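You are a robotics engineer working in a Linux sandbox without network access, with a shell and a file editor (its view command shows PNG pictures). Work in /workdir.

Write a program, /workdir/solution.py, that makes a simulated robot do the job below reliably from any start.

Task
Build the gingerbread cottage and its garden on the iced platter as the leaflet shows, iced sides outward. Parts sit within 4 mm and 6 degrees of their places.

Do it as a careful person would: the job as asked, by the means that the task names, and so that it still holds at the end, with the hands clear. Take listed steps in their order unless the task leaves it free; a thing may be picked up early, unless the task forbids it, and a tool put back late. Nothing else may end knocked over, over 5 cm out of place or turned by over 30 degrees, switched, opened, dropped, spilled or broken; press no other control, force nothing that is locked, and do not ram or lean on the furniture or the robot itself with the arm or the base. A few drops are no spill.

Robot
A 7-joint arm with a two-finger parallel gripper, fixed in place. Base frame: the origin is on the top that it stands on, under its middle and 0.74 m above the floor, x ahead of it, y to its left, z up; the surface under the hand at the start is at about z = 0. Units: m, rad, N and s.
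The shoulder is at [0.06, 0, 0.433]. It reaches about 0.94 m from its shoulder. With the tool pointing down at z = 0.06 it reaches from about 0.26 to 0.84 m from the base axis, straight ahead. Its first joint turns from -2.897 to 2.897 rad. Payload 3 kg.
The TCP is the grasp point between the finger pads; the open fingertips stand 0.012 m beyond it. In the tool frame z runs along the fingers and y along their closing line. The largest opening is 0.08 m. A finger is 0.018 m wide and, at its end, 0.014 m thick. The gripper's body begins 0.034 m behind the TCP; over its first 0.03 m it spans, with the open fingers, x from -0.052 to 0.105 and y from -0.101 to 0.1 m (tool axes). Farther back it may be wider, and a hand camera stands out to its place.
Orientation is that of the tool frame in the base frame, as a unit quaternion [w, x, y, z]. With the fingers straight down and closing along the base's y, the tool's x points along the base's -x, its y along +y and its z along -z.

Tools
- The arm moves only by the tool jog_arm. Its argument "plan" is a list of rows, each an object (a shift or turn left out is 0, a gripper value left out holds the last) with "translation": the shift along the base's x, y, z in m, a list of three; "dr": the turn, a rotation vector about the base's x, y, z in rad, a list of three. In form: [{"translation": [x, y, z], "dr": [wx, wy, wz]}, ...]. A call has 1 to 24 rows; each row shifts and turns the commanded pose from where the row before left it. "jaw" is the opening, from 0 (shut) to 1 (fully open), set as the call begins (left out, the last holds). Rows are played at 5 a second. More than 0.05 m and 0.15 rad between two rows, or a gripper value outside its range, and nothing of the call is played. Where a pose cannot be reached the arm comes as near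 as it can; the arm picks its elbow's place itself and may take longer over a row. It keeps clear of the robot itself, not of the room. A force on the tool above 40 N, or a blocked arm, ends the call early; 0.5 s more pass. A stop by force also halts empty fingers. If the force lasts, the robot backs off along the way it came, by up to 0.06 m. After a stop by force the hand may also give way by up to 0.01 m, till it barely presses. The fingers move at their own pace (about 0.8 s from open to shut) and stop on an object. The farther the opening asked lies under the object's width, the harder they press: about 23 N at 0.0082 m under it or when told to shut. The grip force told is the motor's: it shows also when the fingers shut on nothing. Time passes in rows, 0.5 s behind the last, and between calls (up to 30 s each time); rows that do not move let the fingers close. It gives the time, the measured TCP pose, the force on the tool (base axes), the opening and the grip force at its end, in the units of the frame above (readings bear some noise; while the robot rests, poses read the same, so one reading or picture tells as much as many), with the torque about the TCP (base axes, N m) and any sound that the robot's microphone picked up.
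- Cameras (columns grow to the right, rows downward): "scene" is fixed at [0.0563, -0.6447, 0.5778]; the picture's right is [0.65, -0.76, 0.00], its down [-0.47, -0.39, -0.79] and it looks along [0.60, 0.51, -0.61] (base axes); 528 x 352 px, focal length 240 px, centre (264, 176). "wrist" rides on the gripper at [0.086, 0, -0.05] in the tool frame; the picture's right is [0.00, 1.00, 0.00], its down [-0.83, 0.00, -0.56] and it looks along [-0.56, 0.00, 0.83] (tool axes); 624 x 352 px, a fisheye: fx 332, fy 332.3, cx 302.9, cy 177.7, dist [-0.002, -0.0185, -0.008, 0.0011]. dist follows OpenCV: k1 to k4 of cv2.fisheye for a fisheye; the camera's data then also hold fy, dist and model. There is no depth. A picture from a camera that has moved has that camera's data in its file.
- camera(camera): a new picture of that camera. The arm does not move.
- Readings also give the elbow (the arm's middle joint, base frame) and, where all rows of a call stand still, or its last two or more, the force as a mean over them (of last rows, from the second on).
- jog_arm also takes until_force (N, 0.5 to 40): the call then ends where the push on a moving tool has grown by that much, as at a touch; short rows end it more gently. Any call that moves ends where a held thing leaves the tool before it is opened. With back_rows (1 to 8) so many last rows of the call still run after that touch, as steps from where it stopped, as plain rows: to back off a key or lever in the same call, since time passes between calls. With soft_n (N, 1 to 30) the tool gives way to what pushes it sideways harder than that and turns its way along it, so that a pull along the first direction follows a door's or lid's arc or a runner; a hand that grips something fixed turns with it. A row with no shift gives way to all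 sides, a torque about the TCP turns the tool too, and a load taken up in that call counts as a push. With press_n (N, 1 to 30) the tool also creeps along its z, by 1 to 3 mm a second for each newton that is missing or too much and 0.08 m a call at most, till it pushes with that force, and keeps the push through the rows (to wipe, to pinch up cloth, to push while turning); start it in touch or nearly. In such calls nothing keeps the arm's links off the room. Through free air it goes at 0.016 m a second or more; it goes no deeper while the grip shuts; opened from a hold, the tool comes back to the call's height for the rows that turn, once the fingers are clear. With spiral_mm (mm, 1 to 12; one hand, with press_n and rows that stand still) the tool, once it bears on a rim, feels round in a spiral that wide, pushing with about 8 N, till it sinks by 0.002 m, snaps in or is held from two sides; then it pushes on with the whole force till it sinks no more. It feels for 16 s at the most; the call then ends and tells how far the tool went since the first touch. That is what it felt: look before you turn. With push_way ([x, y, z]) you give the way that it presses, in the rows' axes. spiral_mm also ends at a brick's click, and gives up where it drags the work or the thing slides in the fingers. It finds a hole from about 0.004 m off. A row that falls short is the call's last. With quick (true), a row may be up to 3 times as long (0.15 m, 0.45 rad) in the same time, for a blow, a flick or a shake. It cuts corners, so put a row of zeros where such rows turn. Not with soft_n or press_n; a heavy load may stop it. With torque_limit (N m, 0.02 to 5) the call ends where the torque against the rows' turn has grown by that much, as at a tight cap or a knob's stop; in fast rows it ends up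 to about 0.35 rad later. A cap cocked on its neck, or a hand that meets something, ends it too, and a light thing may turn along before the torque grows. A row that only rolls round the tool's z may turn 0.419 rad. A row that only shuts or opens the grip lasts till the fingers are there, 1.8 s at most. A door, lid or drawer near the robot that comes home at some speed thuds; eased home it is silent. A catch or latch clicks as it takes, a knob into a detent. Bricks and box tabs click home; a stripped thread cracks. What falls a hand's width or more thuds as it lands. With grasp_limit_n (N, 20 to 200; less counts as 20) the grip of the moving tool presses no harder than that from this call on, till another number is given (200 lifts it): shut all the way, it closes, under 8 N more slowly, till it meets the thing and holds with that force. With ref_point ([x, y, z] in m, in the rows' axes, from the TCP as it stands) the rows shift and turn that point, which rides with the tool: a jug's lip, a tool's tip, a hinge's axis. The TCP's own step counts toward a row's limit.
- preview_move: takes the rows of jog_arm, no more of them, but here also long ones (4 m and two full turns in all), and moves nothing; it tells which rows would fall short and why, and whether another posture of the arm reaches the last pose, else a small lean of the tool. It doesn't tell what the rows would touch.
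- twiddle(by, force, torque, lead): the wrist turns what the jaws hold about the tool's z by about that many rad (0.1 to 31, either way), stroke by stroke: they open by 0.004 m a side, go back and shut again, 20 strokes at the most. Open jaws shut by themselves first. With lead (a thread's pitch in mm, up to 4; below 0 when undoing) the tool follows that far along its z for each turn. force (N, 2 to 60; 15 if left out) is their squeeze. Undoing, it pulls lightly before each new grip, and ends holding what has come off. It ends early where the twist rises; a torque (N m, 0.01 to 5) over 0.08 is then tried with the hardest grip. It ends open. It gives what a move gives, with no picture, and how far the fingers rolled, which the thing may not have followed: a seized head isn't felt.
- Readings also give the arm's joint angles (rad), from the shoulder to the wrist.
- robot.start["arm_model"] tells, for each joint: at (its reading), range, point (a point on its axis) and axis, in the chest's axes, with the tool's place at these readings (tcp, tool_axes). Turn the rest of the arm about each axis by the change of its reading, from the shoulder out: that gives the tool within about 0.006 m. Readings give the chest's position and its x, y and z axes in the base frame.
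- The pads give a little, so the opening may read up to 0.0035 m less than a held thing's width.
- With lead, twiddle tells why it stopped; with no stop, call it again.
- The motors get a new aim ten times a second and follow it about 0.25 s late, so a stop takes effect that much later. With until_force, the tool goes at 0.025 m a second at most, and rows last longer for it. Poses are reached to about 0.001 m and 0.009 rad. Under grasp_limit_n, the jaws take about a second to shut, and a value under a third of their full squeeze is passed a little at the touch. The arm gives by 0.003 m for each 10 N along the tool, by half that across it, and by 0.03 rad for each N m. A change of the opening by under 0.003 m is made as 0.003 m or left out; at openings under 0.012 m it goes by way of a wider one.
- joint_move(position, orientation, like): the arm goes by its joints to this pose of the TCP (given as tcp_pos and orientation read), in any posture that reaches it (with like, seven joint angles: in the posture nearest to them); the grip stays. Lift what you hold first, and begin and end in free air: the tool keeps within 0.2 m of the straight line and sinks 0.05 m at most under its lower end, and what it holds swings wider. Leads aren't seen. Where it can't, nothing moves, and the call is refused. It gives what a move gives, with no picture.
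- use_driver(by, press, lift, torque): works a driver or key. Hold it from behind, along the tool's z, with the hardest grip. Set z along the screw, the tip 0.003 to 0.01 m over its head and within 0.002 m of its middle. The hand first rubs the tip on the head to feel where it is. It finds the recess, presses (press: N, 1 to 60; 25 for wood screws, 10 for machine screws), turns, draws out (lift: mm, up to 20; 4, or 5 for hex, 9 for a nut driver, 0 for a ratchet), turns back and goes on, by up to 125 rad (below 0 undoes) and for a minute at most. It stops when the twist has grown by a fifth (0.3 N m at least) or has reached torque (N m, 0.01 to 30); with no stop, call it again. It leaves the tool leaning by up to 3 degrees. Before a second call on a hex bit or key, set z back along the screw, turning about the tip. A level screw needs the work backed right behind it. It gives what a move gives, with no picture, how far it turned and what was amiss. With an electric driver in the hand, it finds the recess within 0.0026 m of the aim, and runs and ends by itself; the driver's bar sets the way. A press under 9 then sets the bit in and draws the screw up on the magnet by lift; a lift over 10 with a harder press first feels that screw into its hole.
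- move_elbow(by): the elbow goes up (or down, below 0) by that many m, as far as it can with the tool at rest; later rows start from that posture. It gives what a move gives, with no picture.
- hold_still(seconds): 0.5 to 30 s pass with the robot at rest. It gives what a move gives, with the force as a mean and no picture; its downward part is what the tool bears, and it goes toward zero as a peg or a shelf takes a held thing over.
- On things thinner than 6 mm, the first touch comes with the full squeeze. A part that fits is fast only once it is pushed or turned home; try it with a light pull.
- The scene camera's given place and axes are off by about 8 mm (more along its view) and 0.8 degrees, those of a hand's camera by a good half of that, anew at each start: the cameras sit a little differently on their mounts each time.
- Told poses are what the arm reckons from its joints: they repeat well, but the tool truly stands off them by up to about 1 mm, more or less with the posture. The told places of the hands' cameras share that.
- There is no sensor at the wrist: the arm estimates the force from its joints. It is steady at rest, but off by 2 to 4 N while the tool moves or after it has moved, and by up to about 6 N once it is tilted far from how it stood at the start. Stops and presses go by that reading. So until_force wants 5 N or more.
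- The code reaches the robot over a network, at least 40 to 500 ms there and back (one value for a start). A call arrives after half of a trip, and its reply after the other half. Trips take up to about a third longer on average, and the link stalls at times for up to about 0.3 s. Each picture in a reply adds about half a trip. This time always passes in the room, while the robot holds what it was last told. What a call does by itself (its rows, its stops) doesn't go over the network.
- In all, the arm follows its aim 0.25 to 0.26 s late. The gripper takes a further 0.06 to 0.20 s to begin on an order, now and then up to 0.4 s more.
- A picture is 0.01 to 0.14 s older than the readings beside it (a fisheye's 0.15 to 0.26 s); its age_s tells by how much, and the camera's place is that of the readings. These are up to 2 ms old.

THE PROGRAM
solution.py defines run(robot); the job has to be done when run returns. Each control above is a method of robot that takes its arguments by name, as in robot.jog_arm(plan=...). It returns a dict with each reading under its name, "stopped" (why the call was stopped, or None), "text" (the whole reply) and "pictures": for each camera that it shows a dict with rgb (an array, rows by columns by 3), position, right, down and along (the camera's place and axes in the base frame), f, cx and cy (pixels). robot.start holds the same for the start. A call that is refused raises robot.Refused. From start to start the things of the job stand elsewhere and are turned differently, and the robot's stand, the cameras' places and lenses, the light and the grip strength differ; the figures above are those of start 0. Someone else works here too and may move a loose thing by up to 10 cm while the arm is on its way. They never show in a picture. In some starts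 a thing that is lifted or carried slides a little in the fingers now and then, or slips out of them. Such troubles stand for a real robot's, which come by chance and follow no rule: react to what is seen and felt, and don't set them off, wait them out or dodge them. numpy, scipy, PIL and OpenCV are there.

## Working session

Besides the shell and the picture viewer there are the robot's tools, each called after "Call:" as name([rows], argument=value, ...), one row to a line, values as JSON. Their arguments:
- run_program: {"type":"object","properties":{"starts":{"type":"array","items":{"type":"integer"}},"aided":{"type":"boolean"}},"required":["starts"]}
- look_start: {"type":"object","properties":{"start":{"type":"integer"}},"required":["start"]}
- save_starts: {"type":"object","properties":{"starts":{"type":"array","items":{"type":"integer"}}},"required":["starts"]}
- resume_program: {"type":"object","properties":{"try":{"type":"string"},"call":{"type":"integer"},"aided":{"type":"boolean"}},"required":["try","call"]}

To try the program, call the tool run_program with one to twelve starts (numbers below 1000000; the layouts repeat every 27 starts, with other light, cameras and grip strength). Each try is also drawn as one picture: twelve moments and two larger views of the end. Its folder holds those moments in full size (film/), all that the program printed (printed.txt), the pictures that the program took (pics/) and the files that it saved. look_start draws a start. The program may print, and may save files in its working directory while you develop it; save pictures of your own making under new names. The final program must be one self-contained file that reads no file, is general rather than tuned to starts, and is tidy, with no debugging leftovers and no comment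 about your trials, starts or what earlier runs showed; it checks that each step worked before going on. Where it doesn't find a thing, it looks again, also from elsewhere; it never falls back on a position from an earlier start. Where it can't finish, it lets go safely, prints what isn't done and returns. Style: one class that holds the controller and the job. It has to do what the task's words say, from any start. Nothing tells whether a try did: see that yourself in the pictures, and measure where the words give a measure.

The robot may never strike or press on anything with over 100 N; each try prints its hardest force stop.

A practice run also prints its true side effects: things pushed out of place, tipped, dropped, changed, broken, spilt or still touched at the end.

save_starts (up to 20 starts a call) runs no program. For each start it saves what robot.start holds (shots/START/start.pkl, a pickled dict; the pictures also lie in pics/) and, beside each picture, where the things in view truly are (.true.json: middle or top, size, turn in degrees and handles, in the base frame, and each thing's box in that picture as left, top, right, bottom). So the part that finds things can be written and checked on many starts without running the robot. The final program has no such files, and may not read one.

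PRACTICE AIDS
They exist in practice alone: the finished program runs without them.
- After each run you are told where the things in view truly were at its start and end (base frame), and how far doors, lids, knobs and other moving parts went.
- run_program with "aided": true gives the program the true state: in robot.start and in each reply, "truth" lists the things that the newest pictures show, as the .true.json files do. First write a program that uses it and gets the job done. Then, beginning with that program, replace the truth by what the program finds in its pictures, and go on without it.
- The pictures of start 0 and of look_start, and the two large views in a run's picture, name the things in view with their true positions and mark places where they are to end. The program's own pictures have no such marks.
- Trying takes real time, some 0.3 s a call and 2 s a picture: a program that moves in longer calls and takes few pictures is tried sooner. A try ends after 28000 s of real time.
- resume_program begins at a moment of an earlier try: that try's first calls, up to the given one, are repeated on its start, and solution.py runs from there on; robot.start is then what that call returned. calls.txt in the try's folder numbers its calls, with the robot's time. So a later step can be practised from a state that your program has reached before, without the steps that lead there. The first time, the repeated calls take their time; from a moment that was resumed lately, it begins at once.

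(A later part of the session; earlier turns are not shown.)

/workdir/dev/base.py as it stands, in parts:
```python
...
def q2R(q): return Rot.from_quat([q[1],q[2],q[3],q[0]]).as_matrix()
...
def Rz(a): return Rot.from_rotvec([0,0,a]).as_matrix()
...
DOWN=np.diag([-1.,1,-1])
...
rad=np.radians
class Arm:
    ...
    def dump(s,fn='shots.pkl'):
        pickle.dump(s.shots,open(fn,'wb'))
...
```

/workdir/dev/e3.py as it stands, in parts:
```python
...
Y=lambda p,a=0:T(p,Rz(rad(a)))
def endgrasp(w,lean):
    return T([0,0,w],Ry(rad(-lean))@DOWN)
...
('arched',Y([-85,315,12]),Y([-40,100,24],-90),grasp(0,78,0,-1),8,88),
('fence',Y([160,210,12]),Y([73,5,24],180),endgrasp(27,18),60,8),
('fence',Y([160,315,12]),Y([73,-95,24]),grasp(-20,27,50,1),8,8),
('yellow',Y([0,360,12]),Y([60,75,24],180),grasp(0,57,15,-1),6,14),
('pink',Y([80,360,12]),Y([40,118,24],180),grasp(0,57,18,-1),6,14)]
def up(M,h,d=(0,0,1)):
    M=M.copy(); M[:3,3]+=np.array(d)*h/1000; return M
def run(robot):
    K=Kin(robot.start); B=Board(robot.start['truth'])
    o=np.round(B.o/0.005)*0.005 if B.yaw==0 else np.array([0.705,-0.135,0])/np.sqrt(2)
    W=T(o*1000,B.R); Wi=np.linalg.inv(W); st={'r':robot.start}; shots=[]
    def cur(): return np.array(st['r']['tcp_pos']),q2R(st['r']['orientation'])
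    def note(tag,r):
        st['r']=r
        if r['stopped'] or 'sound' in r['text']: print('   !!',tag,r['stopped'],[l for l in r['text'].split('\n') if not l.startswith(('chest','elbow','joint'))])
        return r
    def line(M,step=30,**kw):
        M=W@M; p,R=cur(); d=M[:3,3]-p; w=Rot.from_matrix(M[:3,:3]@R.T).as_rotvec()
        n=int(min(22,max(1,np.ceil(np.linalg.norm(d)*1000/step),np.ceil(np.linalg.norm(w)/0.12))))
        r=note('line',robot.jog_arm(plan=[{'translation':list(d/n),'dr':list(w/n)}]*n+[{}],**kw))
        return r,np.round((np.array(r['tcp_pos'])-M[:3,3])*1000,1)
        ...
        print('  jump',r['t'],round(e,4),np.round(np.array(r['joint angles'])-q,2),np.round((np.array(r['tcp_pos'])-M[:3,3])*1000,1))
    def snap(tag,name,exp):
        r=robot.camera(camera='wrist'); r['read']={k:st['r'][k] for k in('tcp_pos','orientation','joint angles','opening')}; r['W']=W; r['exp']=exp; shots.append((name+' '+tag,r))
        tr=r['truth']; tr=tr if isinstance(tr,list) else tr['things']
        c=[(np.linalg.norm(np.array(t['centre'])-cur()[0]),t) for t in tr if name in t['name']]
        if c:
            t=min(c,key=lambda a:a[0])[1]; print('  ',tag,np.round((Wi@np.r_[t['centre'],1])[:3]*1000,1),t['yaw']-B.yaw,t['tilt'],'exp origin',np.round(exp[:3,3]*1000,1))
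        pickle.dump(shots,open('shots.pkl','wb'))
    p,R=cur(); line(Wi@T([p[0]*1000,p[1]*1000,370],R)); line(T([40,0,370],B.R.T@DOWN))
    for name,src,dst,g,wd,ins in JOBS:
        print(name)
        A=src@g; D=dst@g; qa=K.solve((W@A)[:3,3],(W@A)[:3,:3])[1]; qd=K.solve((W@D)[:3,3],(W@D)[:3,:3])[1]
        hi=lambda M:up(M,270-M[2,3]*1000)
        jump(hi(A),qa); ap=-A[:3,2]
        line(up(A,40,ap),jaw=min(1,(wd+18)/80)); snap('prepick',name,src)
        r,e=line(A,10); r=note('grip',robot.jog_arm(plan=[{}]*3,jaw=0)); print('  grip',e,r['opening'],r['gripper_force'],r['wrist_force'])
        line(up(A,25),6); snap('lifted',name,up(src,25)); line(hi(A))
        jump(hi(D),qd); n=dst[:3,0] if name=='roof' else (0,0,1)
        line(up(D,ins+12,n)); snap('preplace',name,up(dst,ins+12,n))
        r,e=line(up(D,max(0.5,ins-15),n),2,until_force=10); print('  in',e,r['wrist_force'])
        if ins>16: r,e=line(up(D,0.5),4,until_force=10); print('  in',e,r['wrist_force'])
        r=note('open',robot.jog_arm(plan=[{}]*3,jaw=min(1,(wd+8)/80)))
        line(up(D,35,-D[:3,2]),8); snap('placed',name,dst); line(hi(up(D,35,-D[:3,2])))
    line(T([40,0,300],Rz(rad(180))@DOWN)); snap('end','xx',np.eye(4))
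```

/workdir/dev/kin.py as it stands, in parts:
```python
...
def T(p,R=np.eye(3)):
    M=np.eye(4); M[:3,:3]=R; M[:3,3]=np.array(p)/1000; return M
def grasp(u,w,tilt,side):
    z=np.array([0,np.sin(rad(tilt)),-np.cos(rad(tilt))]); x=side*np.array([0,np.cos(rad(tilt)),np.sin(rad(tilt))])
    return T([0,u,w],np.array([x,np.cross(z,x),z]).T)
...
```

View /workdir/v.png

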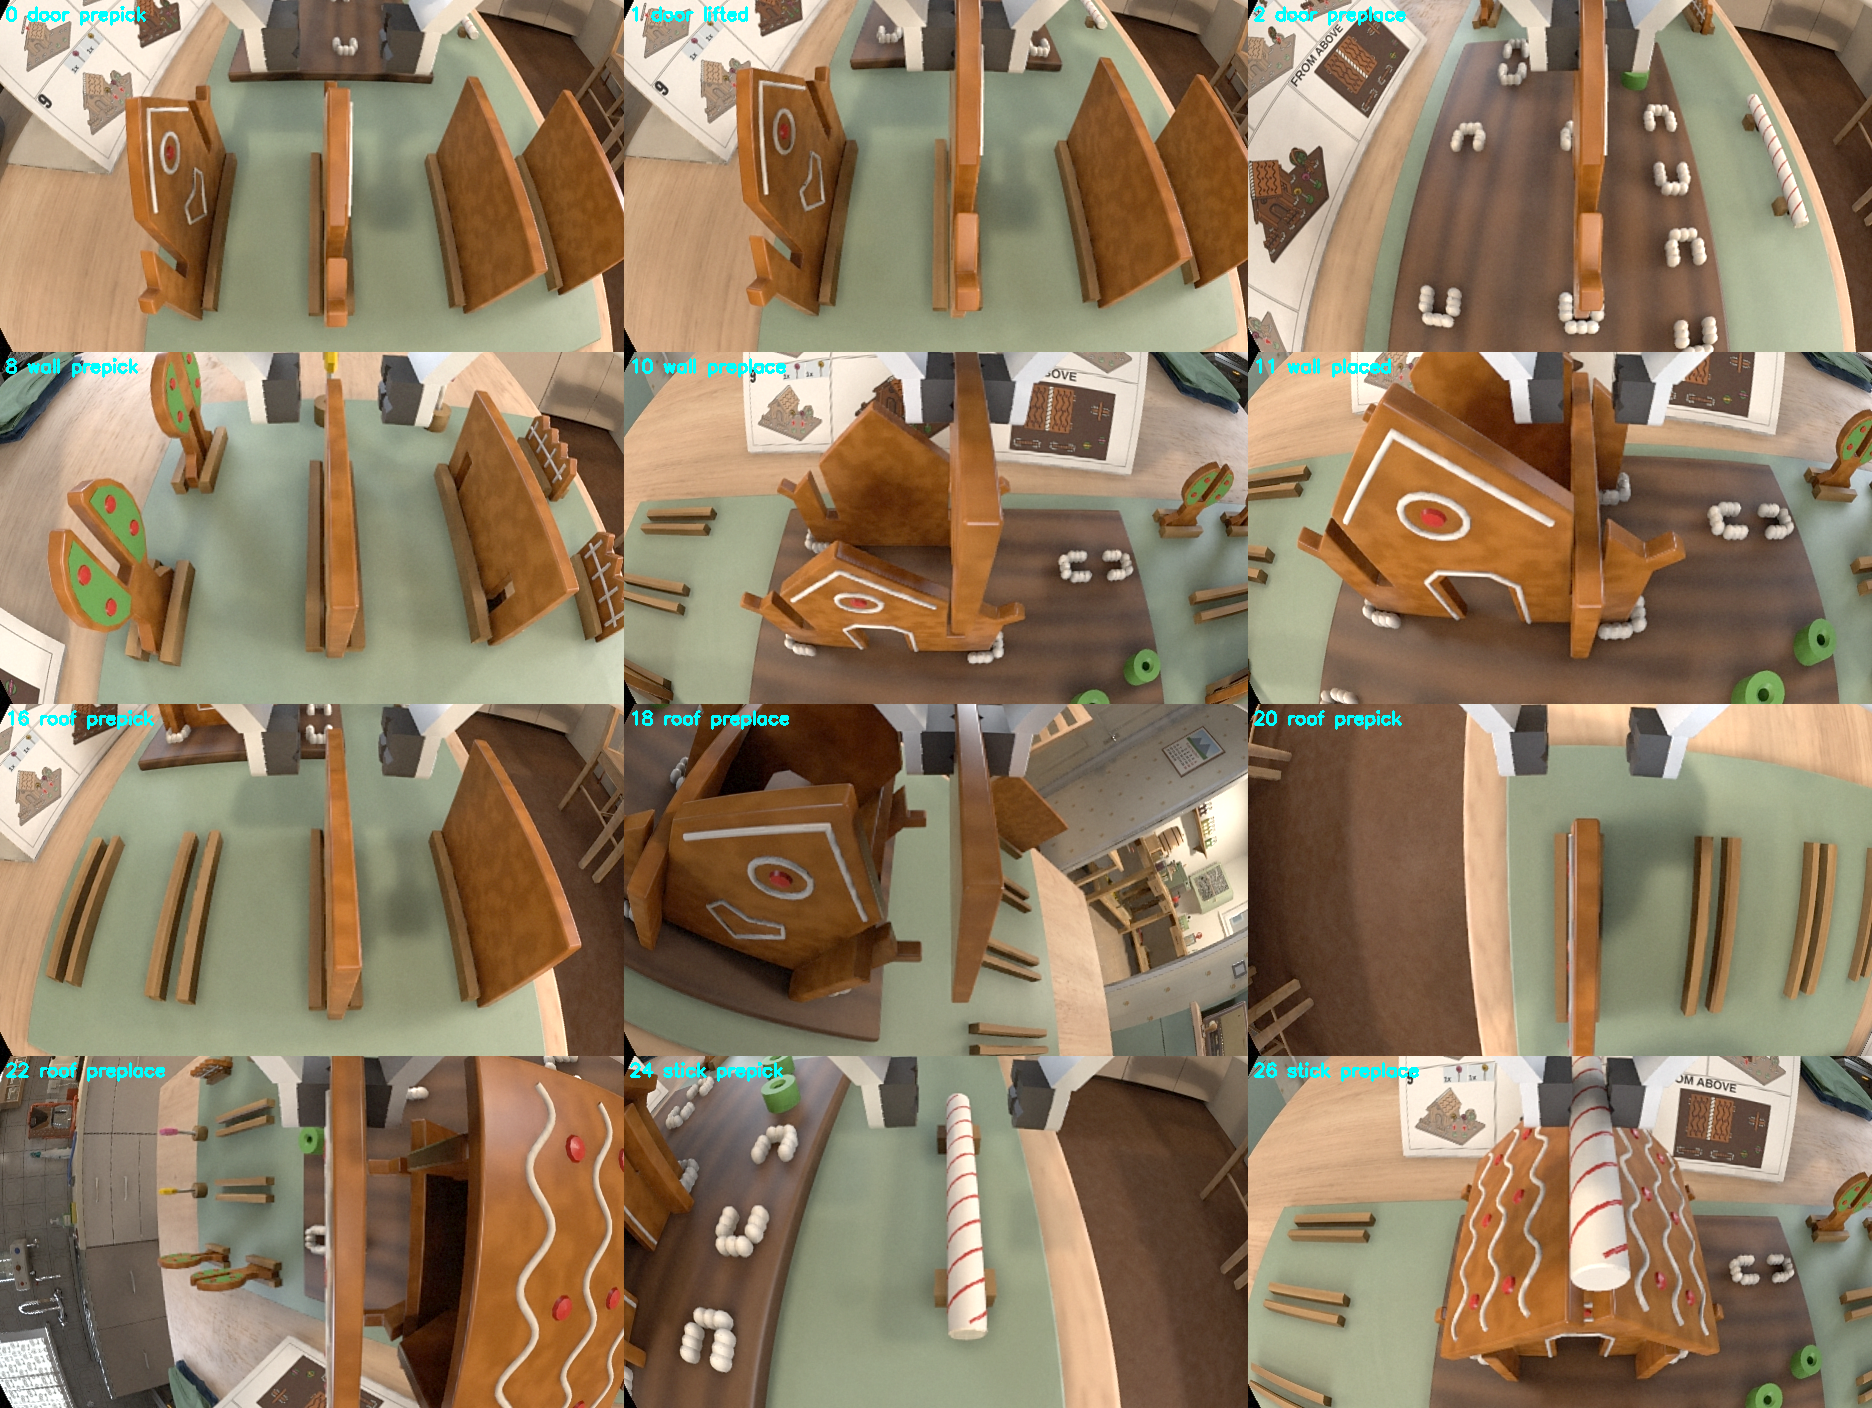

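View /workdir/v2.png

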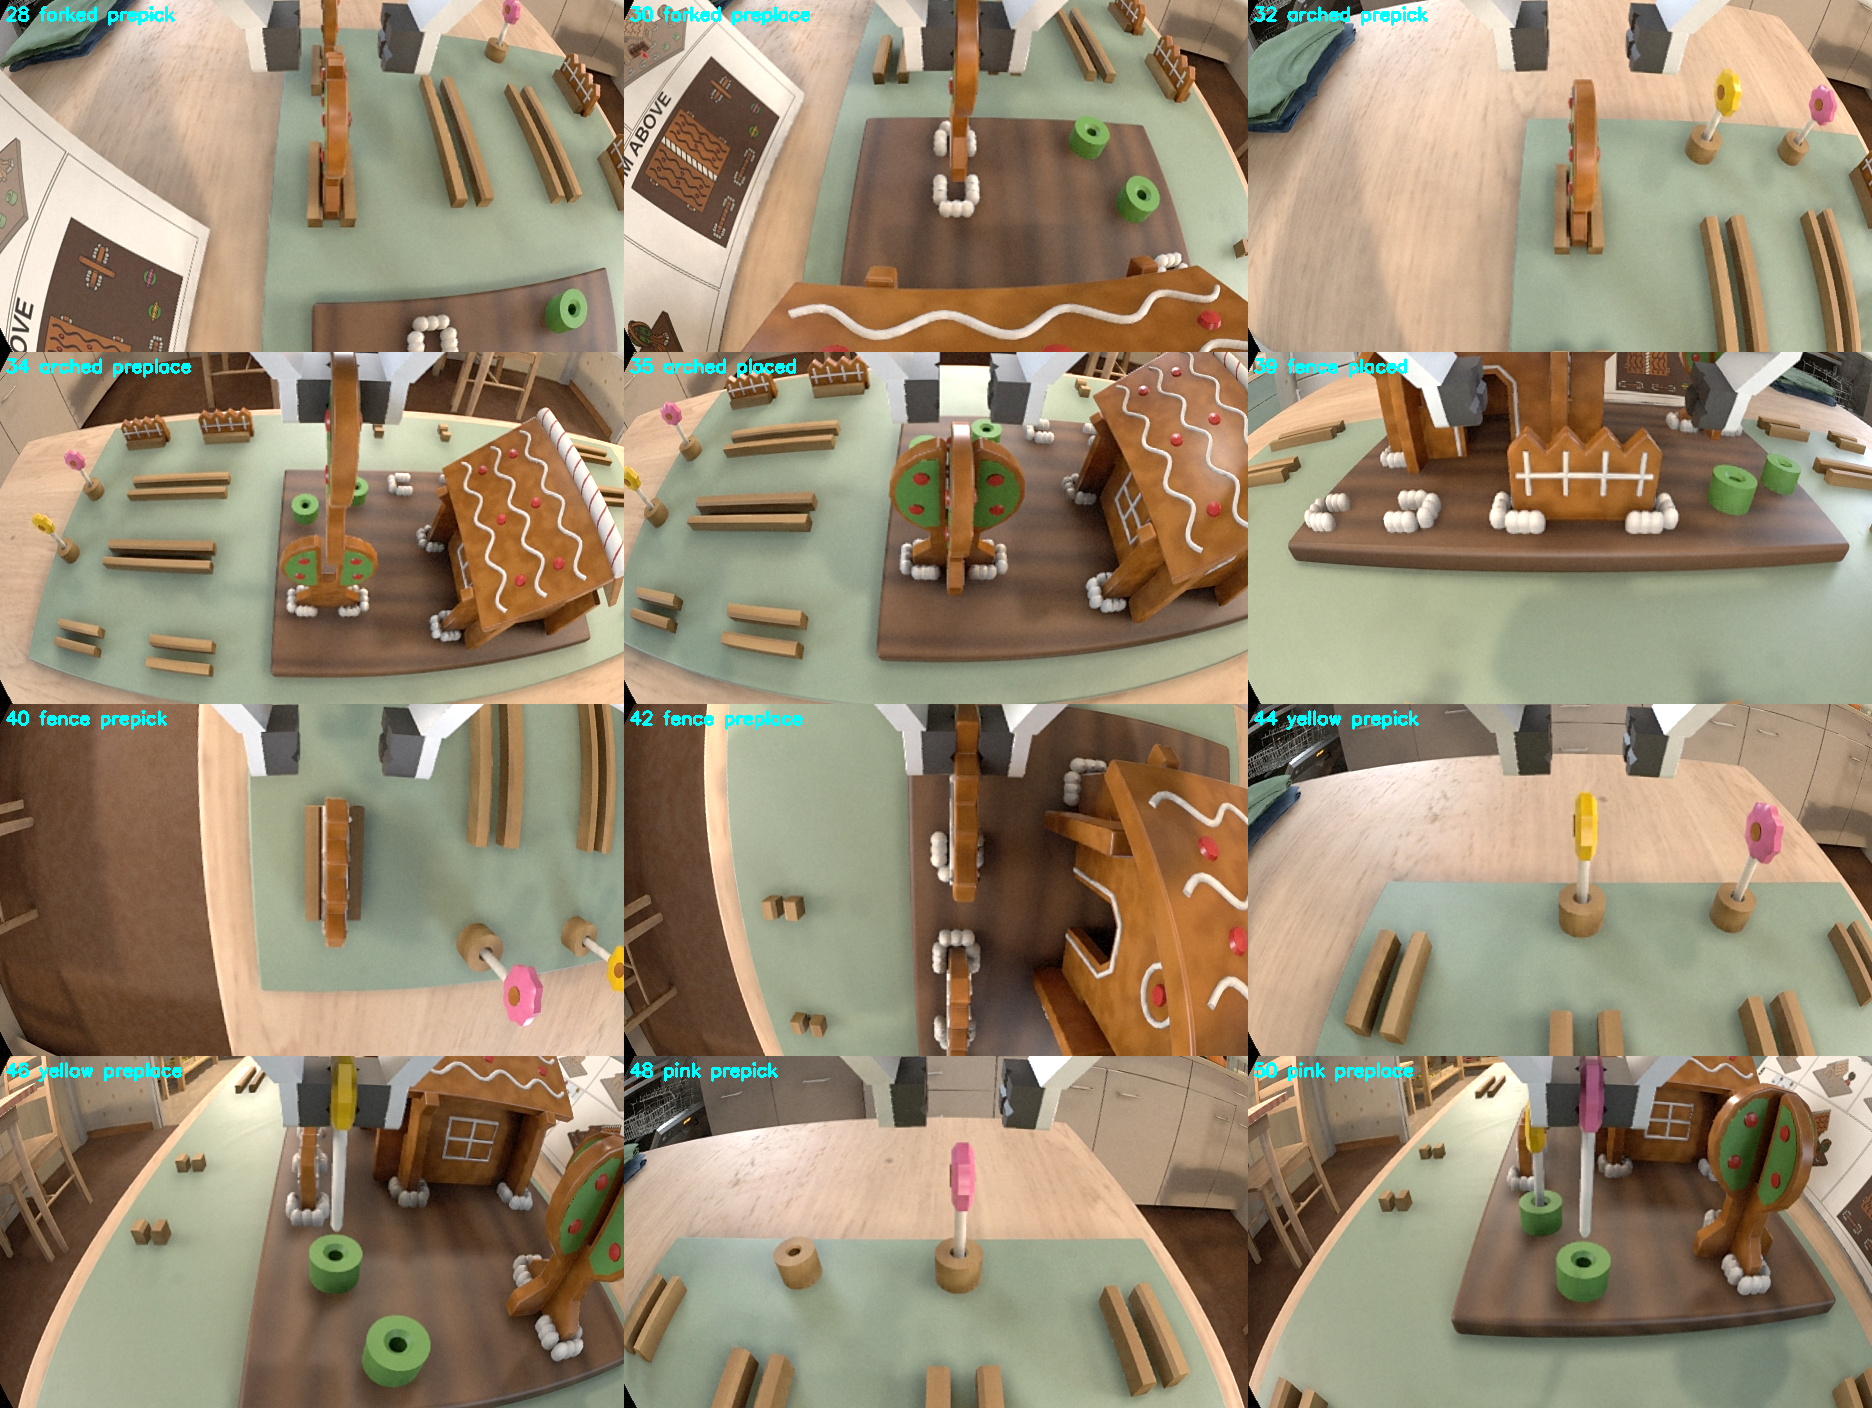

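```bash
cd /workdir; python3 - <<'E'
s=open('dev/e3.py').read()
s=s.replace("('fence',Y([160,210,12]),Y([73,5,24],180),endgrasp(27,18),60,8)","('fence',Y([160,210,12]),Y([73,5,24],180),grasp(-22,33,28,1),8,8)")
s=s.replace("grasp(0,57,15,-1),6,14","grasp(0,57,15,-1),8,14").replace("grasp(0,57,18,-1),6,14","grasp(0,57,18,-1),8,14")
s=s.replace("""        st['r']=r
""","""        st['r']=r; log.append((tag,st.get('job'),{k:r[k] for k in('t','tcp_pos','orientation','opening','wrist_force','stopped','truth','text')})); pickle.dump((W,log),open('log.pkl','wb'))
""").replace("shots=[]","shots=[]; log=[]").replace("        print(name)\n","        print(name); st['job']=name\n")
s=s.replace("""    def snap(tag,name,exp):
""","""    def snap(tag,name,exp):
        if tag not in('prepick','preplace','end'): return
""").replace("print('   !!',tag,r['stopped'],[l for l in r['text'].split('\\n') if not l.startswith(('chest','elbow','joint'))])","print('   !!',tag,r['t'],r['stopped'],[l for l in r['text'].split('\\n') if 'sound' in l])")
s=s.replace("line(T([40,0,300],Rz(rad(180))@DOWN)); snap","line(up(Wi@T(cur()[0]*1000,cur()[1]),50)); snap")
s=s.replace("t['yaw']-B.yaw,t['tilt']","t.get('yaw',0)-B.yaw,t.get('tilt')")
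open('dev/e3.py','w').write(s)
E
(cat dev/base.py; sed -n '3,/^K=Kin/p' dev/kin.py | sed '$d'; cat dev/e3.py) > solution.py
```

```text
(no output)
```

Call:
run_program(starts=[1,2,4,9], aided=true)

```text
start 1: the program crashed; ended at 27 s after 17 calls; force stops 0; side effects: none; picture: runs/007_start1/film.png
truly, at the start (base frame, m): gingerbread door gable middle [0.415, 0.05, 0.071], turned 90.0 degrees; gingerbread heart gable middle [0.335, 0.05, 0.071], turned 90.0 degrees; gingerbread wall middle [0.42, 0.585, 0.045], turned 90.0 degrees; gingerbread wall middle [0.5, 0.585, 0.045], turned 90.0 degrees; gingerbread roof middle [0.5, 0.05, 0.053], turned 90.0 degrees; gingerbread roof middle [0.58, 0.05, 0.053], turned 90.0 degrees; striped candy stick middle [0.585, 0.335, 0.027], turned 179.0 degrees; forked gingerbread tree middle [0.335, 0.545, 0.056], turned 90.0 degrees; arched gingerbread tree middle [0.335, 0.65, 0.056], turned 90.0 degrees; gingerbread fence middle [0.58, 0.545, 0.031], turned 90.0 degrees; gingerbread fence middle [0.58, 0.65, 0.031], turned 90.0 degrees; yellow flower lollipop middle [0.42, 0.695, 0.046], turned 90.0 degrees; pink flower lollipop middle [0.5, 0.695, 0.046], turned 90.0 degrees; iced platter middle [0.42, 0.335, 0.025], turned 90.0 degrees; green pastry board middle [0.46, 0.335, 0.014], turned 90.0 degrees; gingerbread cottage leaflet middle [0.156, 0.447, 0.133], turned 89.0 degrees
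truly, at the end (base frame, m): gingerbread door gable middle [0.434, 0.291, 0.083], turned 90.0 degrees; gingerbread heart gable middle [0.335, 0.05, 0.071], turned 90.0 degrees; gingerbread wall middle [0.42, 0.585, 0.045], turned 90.0 degrees; gingerbread wall middle [0.5, 0.585, 0.045], turned 90.0 degrees; gingerbread roof middle [0.5, 0.05, 0.053], turned 90.0 degrees; gingerbread roof middle [0.58, 0.05, 0.053], turned 90.0 degrees; striped candy stick middle [0.585, 0.335, 0.027], turned 180.0 degrees; forked gingerbread tree middle [0.335, 0.545, 0.056], turned 90.0 degrees; arched gingerbread tree middle [0.335, 0.65, 0.056], turned 90.0 degrees; gingerbread fence middle [0.58, 0.545, 0.031], turned 90.0 degrees; gingerbread fence middle [0.58, 0.65, 0.031], turned 90.0 degrees; yellow flower lollipop middle [0.42, 0.695, 0.046], turned 90.0 degrees; pink flower lollipop middle [0.5, 0.695, 0.046], turned 90.0 degrees; iced platter middle [0.42, 0.335, 0.025], turned 90.0 degrees; green pastry board middle [0.46, 0.335, 0.014], turned 90.0 degrees; gingerbread cottage leaflet middle [0.156, 0.447, 0.133], turned 89.0 degrees
door
  jump 6.8 0.0 [ 0.04  0.01 -0.04 -0.   -0.01 -0.    0.01] [ 0.1  0.2 -0.4]
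   prepick [  -5. -285.   71.] 90.0 0 exp origin [  -5. -285.   12.]
  grip [-0.1 -1.   0.2] 0.0067 24.3 [1.3, -0.1, 2.2]
  jump 17.5 0.0 [-0.22  0.    0.22 -0.   -0.02  0.    0.01] [-0.1  0.9  0.4]
   preplace [ 13. -45. 102.] 90.0 0 exp origin [ 13. -45.  44.]
  in [0.7 0.1 0.2] [0.6, 0.4, -0.2]
heart
Traceback (most recent call last):
  File "solution.py", line 138, in run
    jump(hi(A),qa); ap=-A[:3,2]
    ~~~~^^^^^^^^^^
  File "solution.py", line 123, in jump
    r=note('jump',robot.joint_move(position=list(M[:3,3]),orientation=R2q(M[:3,:3]),like=list(q)))
                  ~~~~~~~~~~~~~~~~^^^^^^^^^^^^^^^^^^^^^^^^^^^^^^^^^^^^^^^^^^^^^^^^^^^^^^^^^^^^^^^
Refused: it found no way there; nothing moved

start 2: the program ran to its end; ended at 376 s after 189 calls; force stops 0; side effects: gc flower0 broken; picture: runs/007_start2/film.png
truly, at the start (base frame, m): gingerbread door gable middle [0.515, -0.1, 0.071], turned 90.0 degrees; gingerbread heart gable middle [0.435, -0.1, 0.071], turned 90.0 degrees; gingerbread wall middle [0.52, 0.435, 0.045], turned 90.0 degrees; gingerbread wall middle [0.6, 0.435, 0.045], turned 90.0 degrees; gingerbread roof middle [0.6, -0.1, 0.053], turned 90.0 degrees; gingerbread roof middle [0.68, -0.1, 0.053], turned 90.0 degrees; striped candy stick middle [0.685, 0.185, 0.027], turned 179.0 degrees; forked gingerbread tree middle [0.435, 0.395, 0.056], turned 90.0 degrees; arched gingerbread tree middle [0.435, 0.5, 0.056], turned 90.0 degrees; gingerbread fence middle [0.68, 0.395, 0.031], turned 90.0 degrees; gingerbread fence middle [0.68, 0.5, 0.031], turned 90.0 degrees; yellow flower lollipop middle [0.52, 0.545, 0.046], turned 90.0 degrees; pink flower lollipop middle [0.6, 0.545, 0.046], turned 90.0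 degrees; iced platter middle [0.52, 0.185, 0.025], turned 90.0 degrees; gingerbread cottage leaflet middle [0.252, 0.15, 0.133], turned 93.0 degrees; green pastry board middle [0.56, 0.185, 0.014], turned 90.0 degrees
truly, at the end (base frame, m): gingerbread door gable middle [0.533, 0.141, 0.083], turned 90.0 degrees; gingerbread heart gable middle [0.456, 0.141, 0.083], turned -90.0 degrees; gingerbread wall middle [0.494, 0.18, 0.057], turned -180.0 degrees; gingerbread wall middle [0.495, 0.099, 0.057], turned 0.0 degrees; gingerbread roof middle [0.495, 0.049, 0.045], turned 0.0 degrees; gingerbread roof middle [0.494, 0.173, 0.115], turned -180.0 degrees; striped candy stick middle [0.502, -0.037, 0.018], turned -88.0 degrees; forked gingerbread tree middle [0.48, 0.285, 0.068], turned 90.0 degrees; arched gingerbread tree middle [0.48, 0.284, 0.068], turned 0.0 degrees; gingerbread fence middle [0.593, 0.189, 0.043], turned -90.0 degrees; gingerbread fence middle [0.593, 0.09, 0.043], turned 90.0 degrees; yellow flower lollipop middle [0.583, 0.264, 0.058], turned -91.0 degrees; pink flower lollipop middle [0.562, 0.307, 0.058], turned -90.0 degrees; iced platter middle [0.52, 0.185, 0.025], turned 90.0 degrees; green pastry board middle [0.56, 0.185, 0.014], turned 90.0 degrees; gingerbread cottage leaflet middle [0.252, 0.15, 0.133], turned 93.0 degrees
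0.1] [-1.3, 0.7, 0.7]
forked
  jump 207.0 0.0 [-0.06 -0.    0.06 -0.   -0.01  0.    0.01] [-0.1  0.1  0.1]
   prepick [-85. 210.  56.] 90.0 0 exp origin [-85. 210.  12.]
  grip [ 0.1 -0.2  0.3] 0.0059 30.8 [-1.2, -0.2, 3.0]
  jump 218.2 0.0 [ 0.    0.   -0.   -0.    0.01  0.   -0.01] [0.5 0.  0.1]
   preplace [-40. 100.  86.] 90.0 0 exp origin [-40. 100.  44.]
  in [-0.   0.2  0.8] [-1.0, -0.2, 1.9]
arched
  jump 231.5 0.0 [-0.03  0.    0.02 -0.   -0.01  0.    0.01] [ 0.1 -1.  -0.1]
   prepick [-85. 315.  56.] 90.0 0 exp origin [-85. 315.  12.]
  grip [-1.  -0.8  0.4] 0.0063 30.7 [-0.4, 1.8, 1.7]
  jump 244.5 0.0 [ 0.01 -0.   -0.01  0.    0.   -0.   -0.01] [ 0.2 -0.8  0.6]
   preplace [-40. 100. 166.] 0.0 1 exp origin [-40. 100. 124.]
  in [ 0.1 -0.2  0.2] [-1.2, 2.0, 0.4]
   !! line 254.1 stopped in row 17: the force on the tool changed by as much as was asked; the commanded pose now lies on the row's line, as far along as the tool got []
  in [ 0.3 -0.6 19.5] [0.0, 2.4, -0.9]
fence
  jump 261.0 0.0 [-0.02 -0.    0.03 -0.   -0.02 -0.    0.01] [ 0.1 -0.1  0.2]
   prepick [160. 210.  31.] 90.0 0 exp origin [160. 210.  12.]
  grip [-0.2  0.5  0. ] 0.0059 31.1 [-2.0, 2.2, 0.5]
  jump 275.3 0.0 [-0.01 -0.    0.01  0.    0.   -0.   -0.  ] [-0.2  0.1  0.1]
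   preplace [73.  4. 63.] -90.0 0 exp origin [73.  5. 44.]
  in [0.  0.6 0.2] [-3.3, 0.8, -0.4]
fence
  jump 290.6 0.0 [-0.03 -0.    0.04  0.   -0.02 -0.02  0.01] [-0.1  0.1 -0.3]
   prepick [160. 315.  31.] 90.0 0 exp origin [160. 315.  12.]
  grip [ 0.4  0.2 -0.6] 0.0066 31.1 [-0.2, 1.3, 1.3]
  jump 303.2 0.0 [ 0.01 -0.   -0.01  0.    0.   -0.    0.  ] [-0.3  0.   0.6]
   preplace [ 73. -94.  63.] 90.0 0 exp origin [ 73. -95.  44.]
  in [-0.4 -0.7  0.1] [1.0, -0.5, 1.1]
yellow
  jump 317.7 0.0 [-0.03 -0.    0.04  0.   -0.04 -0.    0.02] [-0.4  0.4  0.4]
   prepick [  0. 360.  46.] 90.0 0 exp origin [  0. 360.  12.]
  grip [ 0.  -0.3 -0.8] 0.005 30.5 [-0.3, 1.0, 2.4]
  jump 332.0 0.0 [-0.01 -0.04  0.02  0.01 -0.04 -0.02  0.02] [-0.3  0.2 -0.2]
   preplace [60. 73. 84.] -90.0 1 exp origin [60. 75. 50.]
  in [0.8 0.8 0.6] [0.9, 3.0, 0.9]
pink
  jump 348.3 0.0 [-0.01 -0.    0.01  0.   -0.02 -0.    0.01] [ 0.  -0.1  0.5]
   prepick [ 80. 360.  46.] 90.0 0 exp origin [ 80. 360.  12.]
  grip [-0.2  0.3 -0.1] 0.0053 31.1 [-1.6, -0.2, 5.1]
  jump 362.9 0.0 [-0.01 -0.04  0.02  0.01 -0.04 -0.03  0.02] [ 0.1 -0.3 -0.2]
   preplace [ 40. 116.  83.] -90.0 1 exp origin [ 40. 118.  50.]
  in [0.5 0.5 1.2] [-0.1, -0.4, 2.9]

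start 4: the program crashed; ended at 39 s after 24 calls; force stops 0; side effects: gc gable1 is still touched; picture: runs/007_start4/film.png
truly, at the start (base frame, m): gingerbread door gable middle [0.293, -0.294, 0.071], turned 45.0 degrees; gingerbread heart gable middle [0.237, -0.237, 0.071], turned 45.0 degrees; gingerbread wall middle [0.675, 0.081, 0.045], turned 45.0 degrees; gingerbread wall middle [0.732, 0.025, 0.045], turned 45.0 degrees; gingerbread roof middle [0.353, -0.354, 0.053], turned 45.0 degrees; gingerbread roof middle [0.41, -0.41, 0.053], turned 45.0 degrees; striped candy stick middle [0.615, -0.212, 0.027], turned 134.0 degrees; forked gingerbread tree middle [0.587, 0.113, 0.056], turned 45.0 degrees; arched gingerbread tree middle [0.661, 0.187, 0.056], turned 45.0 degrees; gingerbread fence middle [0.76, -0.06, 0.031], turned 45.0 degrees; gingerbread fence middle [0.834, 0.014, 0.031], turned 45.0 degrees; yellow flower lollipop middle [0.753, 0.159, 0.046], turned 45.0 degrees; pink flower lollipop middle [0.81, 0.102, 0.046], turned 45.0 degrees; iced platter middle [0.498, -0.096, 0.025], turned 45.0 degrees; green pastry board middle [0.527, -0.124, 0.014], turned 45.0 degrees; gingerbread cottage leaflet middle [0.333, 0.111, 0.133], turned 45.0 degrees
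truly, at the end (base frame, m): gingerbread door gable middle [0.476, -0.137, 0.083], turned 45.0 degrees; gingerbread heart gable middle [0.237, -0.237, 0.226], turned 45.0 degrees; gingerbread wall middle [0.675, 0.081, 0.045], turned 45.0 degrees; gingerbread wall middle [0.732, 0.025, 0.045], turned 45.0 degrees; gingerbread roof middle [0.353, -0.354, 0.053], turned 45.0 degrees; gingerbread roof middle [0.41, -0.41, 0.053], turned 45.0 degrees; striped candy stick middle [0.615, -0.212, 0.027], turned 135.0 degrees; forked gingerbread tree middle [0.587, 0.113, 0.056], turned 45.0 degrees; arched gingerbread tree middle [0.661, 0.187, 0.056], turned 45.0 degrees; gingerbread fence middle [0.76, -0.06, 0.031], turned 45.0 degrees; gingerbread fence middle [0.834, 0.014, 0.031], turned 45.0 degrees; yellow flower lollipop middle [0.753, 0.159, 0.046], turned 45.0 degrees; pink flower lollipop middle [0.81, 0.102, 0.046], turned 45.0 degrees; iced platter middle [0.498, -0.096, 0.025], turned 45.0 degrees; gingerbread cottage leaflet middle [0.333, 0.111, 0.133], turned 45.0 degrees; green pastry board middle [0.527, -0.124, 0.014], turned 45.0 degrees
door
  jump 5.6 0.0 [ 0.06  0.01 -0.07  0.   -0.03 -0.01  0.02] [ 0.2  0.  -0.3]
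   prepick [  -4.9 -285.7   71. ] 90.0 0 exp origin [  -5. -285.   12.]
  grip [-0.6 -0.2  0.3] 0.0076 24.0 [0.1, 0.0, 1.0]
  jump 16.8 0.0 [-0.06  0.    0.06 -0.    0.01  0.   -0.  ] [-0.1 -0.  -0.3]
   preplace [ 12.7 -44.6 103. ] 90.0 0 exp origin [ 13. -45.  44.]
  in [ 0.  -0.1  0.5] [-2.0, -0.3, -0.4]
heart
  jump 28.9 0.0 [-0.   -0.    0.01  0.    0.01 -0.01 -0.01] [-0.2 -0.3  0.1]
   prepick [ -84.8 -285.    71. ] 90.0 0 exp origin [ -85. -285.   12.]
  grip [ 0.2  0.7 -0.3] 0.0072 24.0 [-1.3, -0.9, -0.4]
Traceback (most recent call last):
  File "solution.py", line 142, in run
    jump(hi(D),qd); n=dst[:3,0] if name=='roof' else (0,0,1)
    ~~~~^^^^^^^^^^
  File "solution.py", line 123, in jump
    r=note('jump',robot.joint_move(position=list(M[:3,3]),orientation=R2q(M[:3,:3]),like=list(q)))
                  ~~~~~~~~~~~~~~~~^^^^^^^^^^^^^^^^^^^^^^^^^^^^^^^^^^^^^^^^^^^^^^^^^^^^^^^^^^^^^^^
Refused: it found no way there; nothing moved

start 9: the program crashed; ended at 39 s after 24 calls; force stops 0; side effects: gc gable1 is still touched; picture: runs/007_start9/film.png
truly, at the start (base frame, m): gingerbread door gable middle [0.465, 0.0, 0.071], turned 90.0 degrees; gingerbread heart gable middle [0.385, 0.0, 0.071], turned 90.0 degrees; gingerbread wall middle [0.47, 0.535, 0.045], turned 90.0 degrees; gingerbread wall middle [0.55, 0.535, 0.045], turned 90.0 degrees; gingerbread roof middle [0.55, 0.0, 0.053], turned 90.0 degrees; gingerbread roof middle [0.63, 0.0, 0.053], turned 90.0 degrees; striped candy stick middle [0.635, 0.285, 0.027], turned 179.0 degrees; forked gingerbread tree middle [0.385, 0.495, 0.056], turned 90.0 degrees; arched gingerbread tree middle [0.385, 0.6, 0.056], turned 90.0 degrees; gingerbread fence middle [0.63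, 0.495, 0.031], turned 90.0 degrees; gingerbread fence middle [0.63, 0.6, 0.031], turned 90.0 degrees; iced platter middle [0.47, 0.285, 0.025], turned 90.0 degrees; green pastry board middle [0.51, 0.285, 0.014], turned 90.0 degrees
truly, at the end (base frame, m): gingerbread door gable middle [0.483, 0.241, 0.083], turned 90.0 degrees; gingerbread heart gable middle [0.384, 0.0, 0.225], turned 90.0 degrees; gingerbread wall middle [0.47, 0.535, 0.045], turned 90.0 degrees; gingerbread wall middle [0.55, 0.535, 0.045], turned 90.0 degrees; gingerbread roof middle [0.55, 0.0, 0.053], turned 90.0 degrees; gingerbread roof middle [0.63, 0.0, 0.053], turned 90.0 degrees; striped candy stick middle [0.635, 0.285, 0.027], turned 180.0 degrees; forked gingerbread tree middle [0.385, 0.495, 0.056], turned 90.0 degrees; arched gingerbread tree middle [0.385, 0.6, 0.056], turned 90.0 degrees; gingerbread fence middle [0.63, 0.495, 0.031], turned 90.0 degrees; gingerbread fence middle [0.63, 0.6, 0.031], turned 90.0 degrees; yellow flower lollipop middle [0.47, 0.645, 0.046], turned 90.0 degrees; gingerbread cottage leaflet middle [0.225, 0.223, 0.133], turned 91.0 degrees; iced platter middle [0.47, 0.285, 0.025], turned 90.0 degrees; green pastry board middle [0.51, 0.285, 0.014], turned 90.0 degrees
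door
  jump 8.1 0.0 [ 0.09  0.   -0.09  0.   -0.02  0.    0.01] [ 0.2 -0.7  0.1]
   prepick [  -5. -285.   71.] 90.0 0 exp origin [  -5. -285.   12.]
  grip [0.3 0.5 0.4] 0.0076 19.6 [-1.6, 0.0, 0.3]
  jump 18.9 0.0 [-0.05  0.    0.05  0.   -0.01 -0.    0.01] [-0.6  0.5 -0.4]
   preplace [ 13. -46. 103.] 90.0 0 exp origin [ 13. -45.  44.]
  in [0.8 0.4 0.6] [0.1, 1.1, -0.3]
heart
  jump 30.7 0.0 [-0.02 -0.01  0.02 -0.    0.02  0.   -0.02] [-0.7 -0.2  0. ]
   prepick [ -85. -285.   71.] 90.0 0 exp origin [ -85. -285.   12.]
  grip [0.8 0.4 1.2] 0.0076 20.0 [-0.9, 0.0, 0.6]
Traceback (most recent call last):
  File "solution.py", line 142, in run
    jump(hi(D),qd); n=dst[:3,0] if name=='roof' else (0,0,1)
    ~~~~^^^^^^^^^^
  File "solution.py", line 123, in jump
    r=note('jump',robot.joint_move(position=list(M[:3,3]),orientation=R2q(M[:3,:3]),like=list(q)))
                  ~~~~~~~~~~~~~~~~^^^^^^^^^^^^^^^^^^^^^^^^^^^^^^^^^^^^^^^^^^^^^^^^^^^^^^^^^^^^^^^
Refused: it found no way there; nothing moved
```

```bash
cd /workdir
cat > dev/lg.py <<'E'
import pickle,sys,numpy as np
from base import *
W,L=pickle.load(open(sys.argv[1]+'/log.pkl','rb')); Wi=np.linalg.inv(W); prev={}
t0,t1=float(sys.argv[2]),float(sys.argv[3])
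for tag,job,r in L:
    tr=r['truth']; tr=tr if isinstance(tr,list) else tr['things']; out=[]; new={}
    p=np.array(r['tcp_pos']); R=q2R(r['orientation'])
    for t in tr:
        c=np.array(t['centre']); new.setdefault(t['name'],[]).append(c)
        if t['name'] in prev and min(np.linalg.norm(c-o) for o in prev[t['name']])>0.0015:
            out.append(f"{t['name'].replace('gingerbread ','')} {np.round((Wi@np.r_[c,1])[:3]*1000)} y{t.get('yaw')} t{t.get('tilt')} inhand{np.round(R.T@(c-p)*1000)}")
    prev.update(new)
    if t0<=r['t']<=t1: print(r['t'],job,tag,np.round((Wi@np.r_[p,1])[:3]*1000),r['opening'],r['wrist_force'],out,[l for l in r['text'].split('\n') if 'sound' in l or 'hear' in l])
E
cd dev; python3 lg.py ../runs/007_start2 118 203; python3 lg.py ../runs/007_start2 318 380
```

```text
119.3 wall line [-25. -86. 118.] 0.0162 [1.6, 1.9, 1.1] [] []
121.5 wall line [-25. -85. 270.] 0.0162 [1.5, 1.1, 0.5] [] []
125.0 roof jump [  80. -286.  270.] 0.0162 [0.4, 0.3, -0.2] [] []
126.9 roof line [  80. -284.  126.] 0.0264 [-1.9, 1.1, 0.1] [] []
129.2 roof line [  80. -285.   86.] 0.0264 [-0.9, -0.3, -0.7] [] []
130.9 roof grip [  80. -285.   87.] 0.0066 [-0.8, 0.4, 2.4] [] []
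132.8 roof line [  80. -286.  110.] 0.0066 [-0.1, 1.3, 0.6] ['roof [  80. -285.   76.] y90.0 t0 inhand[-1. -0. 35.]'] []
134.9 roof line [  80. -285.  270.] 0.0066 [-1.2, 0.9, -1.6] ['roof [  79. -285.  236.] y90.0 t0 inhand[ 0.  0. 35.]'] []
139.6 roof jump [-26. -53. 270.] 0.0066 [-2.0, -0.8, -2.8] ['roof [-26. -78. 245.] y0.0 t45 inhand[ 0. -0. 35.]'] []
141.3 roof line [-25. -69. 155.] 0.0066 [-0.6, 0.4, -2.5] ['roof [-25. -94. 130.] y0.0 t45 inhand[ 0. -0. 35.]'] []
144.8 roof line [-24. -54. 142.] 0.0063 [-1.5, -3.2, 4.0] ['door gable [ 13. -43.  82.] y91.0 t0 inhand[-37.  51.  33.]', 'heart gable [-63. -43.  82.] y-89.0 t0 inhand[39. 50. 34.]', 'roof [-24. -81. 119.] y0.0 t48 inhand[-0. -2. 35.]'] []
147.6 roof open [-25. -55. 142.] 0.0162 [-2.9, 0.9, -2.7] ['roof [ -25. -135.   45.] y0.0 t41 inhand[  0.  17. 125.]'] []
149.5 roof line [-25. -27. 162.] 0.0162 [-0.7, -0.7, -2.7] [] []
151.2 roof line [-26. -28. 270.] 0.0162 [-3.2, 1.4, -3.2] [] []
154.0 roof jump [ 160. -344.  270.] 0.0162 [-1.3, 2.3, 2.2] [] []
156.1 roof line [ 160. -370.   96.] 0.0261 [-0.2, 0.6, 0.4] [] []
158.2 roof line [ 160. -344.   68.] 0.0261 [0.3, 0.4, 0.7] [] []
159.9 roof grip [ 160. -344.   68.] 0.0066 [0.6, 0.5, 0.9] [] []
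161.8 roof line [ 160. -344.   92.] 0.0066 [-0.8, 2.3, 0.5] ['roof [ 160. -285.   76.] y90.0 t0 inhand[33. -0. 51.]'] []
163.9 roof line [ 160. -344.  270.] 0.0066 [-0.1, -0.1, 2.1] ['roof [ 159. -285.  255.] y91.0 t0 inhand[34. -1. 51.]'] []
166.6 roof jump [ 34. -23. 270.] 0.0066 [-0.1, 0.8, 1.5] ['roof [-26. -12. 259.] y-180.0 t45 inhand[34.  0. 52.]'] []
168.5 roof line [ 34.  -8. 141.] 0.0066 [-0.4, 2.0, -0.4] ['roof [-26.   3. 130.] y-180.0 t45 inhand[34. -0. 52.]'] []
171.9 roof line [ 34. -23. 127.] 0.0066 [0.4, -1.2, -0.6] ['roof [-25. -12. 116.] y-180.0 t45 inhand[33. -0. 52.]'] []
173.4 roof open [ 34. -23. 127.] 0.0165 [1.1, -1.1, -0.4] [] []
175.3 roof line [ 57. -42. 145.] 0.0165 [-0.6, 1.0, 0.3] [] []
177.3 roof line [ 58. -42. 270.] 0.0165 [0.7, 1.2, 1.5] [] []
179.4 stick jump [165.   0. 269.] 0.0165 [-1.4, 1.1, 0.2] [] []
181.7 stick line [165.  -1.  75.] 0.0304 [-0.7, 1.3, 0.8] [] []
183.9 stick line [165.   0.  36.] 0.0304 [0.8, -1.4, 0.0] [] []
185.6 stick grip [165.   1.  35.] 0.0106 [-0.3, -1.7, -0.8] [] []
187.6 stick line [164.  -0.  59.] 0.0106 [-0.8, 0.4, 0.2] ['striped candy stick [164.  -1.  52.] y135.0 t90 inhand[1. 0. 7.]'] []
190.1 stick line [165.   1. 271.] 0.0106 [-1.0, 0.7, 0.3] ['striped candy stick [165.   0. 263.] y-127.0 t90 inhand[1. 0. 8.]'] []
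193.1 stick jump [-25. -45. 270.] 0.0106 [-0.7, 0.6, 0.0] ['striped candy stick [-26. -46. 262.] y-80.0 t90 inhand[-1.  1.  8.]'] []
194.8 stick line [-25. -45. 178.] 0.0106 [-0.2, 1.1, 0.0] ['striped candy stick [-26. -46. 170.] y3.0 t90 inhand[-1.  1.  8.]'] []
198.3 stick line [-25. -45. 159.] 0.0106 [-1.3, 0.7, 0.7] ['striped candy stick [-25. -46. 151.] y102.0 t90 inhand[-0.  1.  8.]'] []
199.9 stick open [-25. -45. 159.] 0.0205 [-1.0, 0.6, 0.8] ['striped candy stick [ -18. -222.   18.] y-88.0 t90 inhand[  7. 177. 140.]'] []
201.8 stick line [-25. -45. 194.] 0.0205 [-0.1, 2.6, -0.1] [] []
319.8 yellow line [  0. 349. 108.] 0.0257 [-0.9, 1.2, 0.6] [] []
322.1 yellow line [  0. 360.  68.] 0.0257 [-1.1, 1.2, 0.3] [] []
323.6 yellow grip [  0. 360.  69.] 0.005 [-0.3, 1.0, 2.4] [] []
325.5 yellow line [  0. 359.  94.] 0.005 [-0.4, -0.5, 0.8] ['yellow flower lollipop [  1. 359.  71.] y90.0 t1 inhand[ 6. -1. 22.]'] []
327.6 yellow line [ -0. 360. 270.] 0.005 [0.4, 0.9, -0.1] ['yellow flower lollipop [  0. 360. 247.] y90.0 t1 inhand[ 6. -0. 22.]'] []
332.0 yellow jump [ 60.  75. 270.] 0.005 [-1.4, 1.7, -0.9] ['yellow flower lollipop [ 60.  73. 245.] y-90.0 t1 inhand[ 4.  0. 25.]'] []
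334.1 yellow line [ 60.  75. 108.] 0.005 [-1.9, -0.2, 0.1] ['yellow flower lollipop [60. 73. 84.] y-90.0 t1 inhand[ 4. -0. 24.]'] []
338.2 yellow line [61. 76. 82.] 0.005 [0.9, 3.0, 0.9] ['yellow flower lollipop [61. 74. 58.] y-90.0 t1 inhand[ 4.  0. 24.]'] []
339.7 yellow open [60. 76. 81.] 0.0158 [0.9, 1.6, -0.1] [] []
341.6 yellow line [ 60.  84. 115.] 0.0158 [-2.3, 0.2, -0.8] ['yellow flower lollipop [63. 79. 58.] y-91.0 t10 inhand[10.  3. 56.]'] []
343.7 yellow line [ 60.  84. 271.] 0.0158 [-0.9, 0.8, -1.3] [] []
348.3 pink jump [ 80. 360. 270.] 0.0158 [-0.3, 1.3, 0.1] [] []
350.4 pink line [ 80. 348. 107.] 0.0261 [-0.3, 1.6, 1.4] [] []
352.6 pink line [ 80. 360.  69.] 0.0261 [-0.6, -0.5, 1.1] [] []
354.3 pink grip [ 80. 360.  70.] 0.0053 [-1.6, -0.2, 5.1] [] []
356.3 pink line [ 81. 360.  93.] 0.0053 [0.5, 0.6, -0.7] ['pink flower lollipop [ 82. 360.  70.] y90.0 t1 inhand[ 7. -1. 22.]'] []
358.4 pink line [ 80. 360. 270.] 0.0053 [0.0, -0.3, -0.7] ['pink flower lollipop [ 80. 360. 246.] y90.0 t1 inhand[ 7. -1. 22.]'] []
362.9 pink jump [ 40. 118. 270.] 0.0053 [-2.3, -0.5, -1.8] ['pink flower lollipop [ 40. 116. 245.] y-90.0 t1 inhand[ 6. -0. 24.]'] []
365.1 pink line [ 40. 118. 108.] 0.0053 [-0.7, 1.8, 0.6] ['pink flower lollipop [ 40. 116.  83.] y-90.0 t1 inhand[ 6. -0. 24.]'] []
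369.1 pink line [ 40. 118.  83.] 0.0053 [-0.1, -0.4, 2.9] ['pink flower lollipop [ 40. 116.  58.] y-90.0 t2 inhand[ 5. -0. 24.]'] []
370.6 pink open [ 40. 118.  81.] 0.0162 [0.7, -0.7, 0.4] ['pink flower lollipop [ 43. 118.  58.] y-91.0 t5 inhand[ 7.  3. 21.]'] []
372.5 pink line [ 40. 129. 115.] 0.0162 [-0.6, 0.9, -1.0] ['pink flower lollipop [ 42. 122.  58.] y-90.0 t10 inhand[11.  2. 56.]'] []
374.6 pink line [ 41. 129. 270.] 0.0162 [0.2, 0.1, -0.5] [] []
376.0 pink line [ 40. 129. 320.] 0.0162 [-0.4, 1.1, -1.2] [] []
```

```bash
cd /workdir
grep -E "^(16[0-9]|17[0-9]) " runs/007_start2/calls.txt | tr '\n' ';'; cat > solution.py <<'E'
def run(robot):
    robot.hold_still(seconds=0.5)
E
```

```text
160 317.7 s joint_move;161 319.8 s jog_arm;162 320.0 s camera;163 322.1 s jog_arm;164 323.6 s jog_arm;165 325.5 s jog_arm;166 327.6 s jog_arm;167 332.0 s joint_move;168 334.1 s jog_arm;169 334.3 s camera;170 338.2 s jog_arm;171 339.7 s jog_arm;172 341.6 s jog_arm;173 343.7 s jog_arm;174 348.3 s joint_move;175 350.4 s jog_arm;176 350.6 s camera;177 352.6 s jog_arm;178 354.3 s jog_arm;179 356.3 s jog_arm;
```

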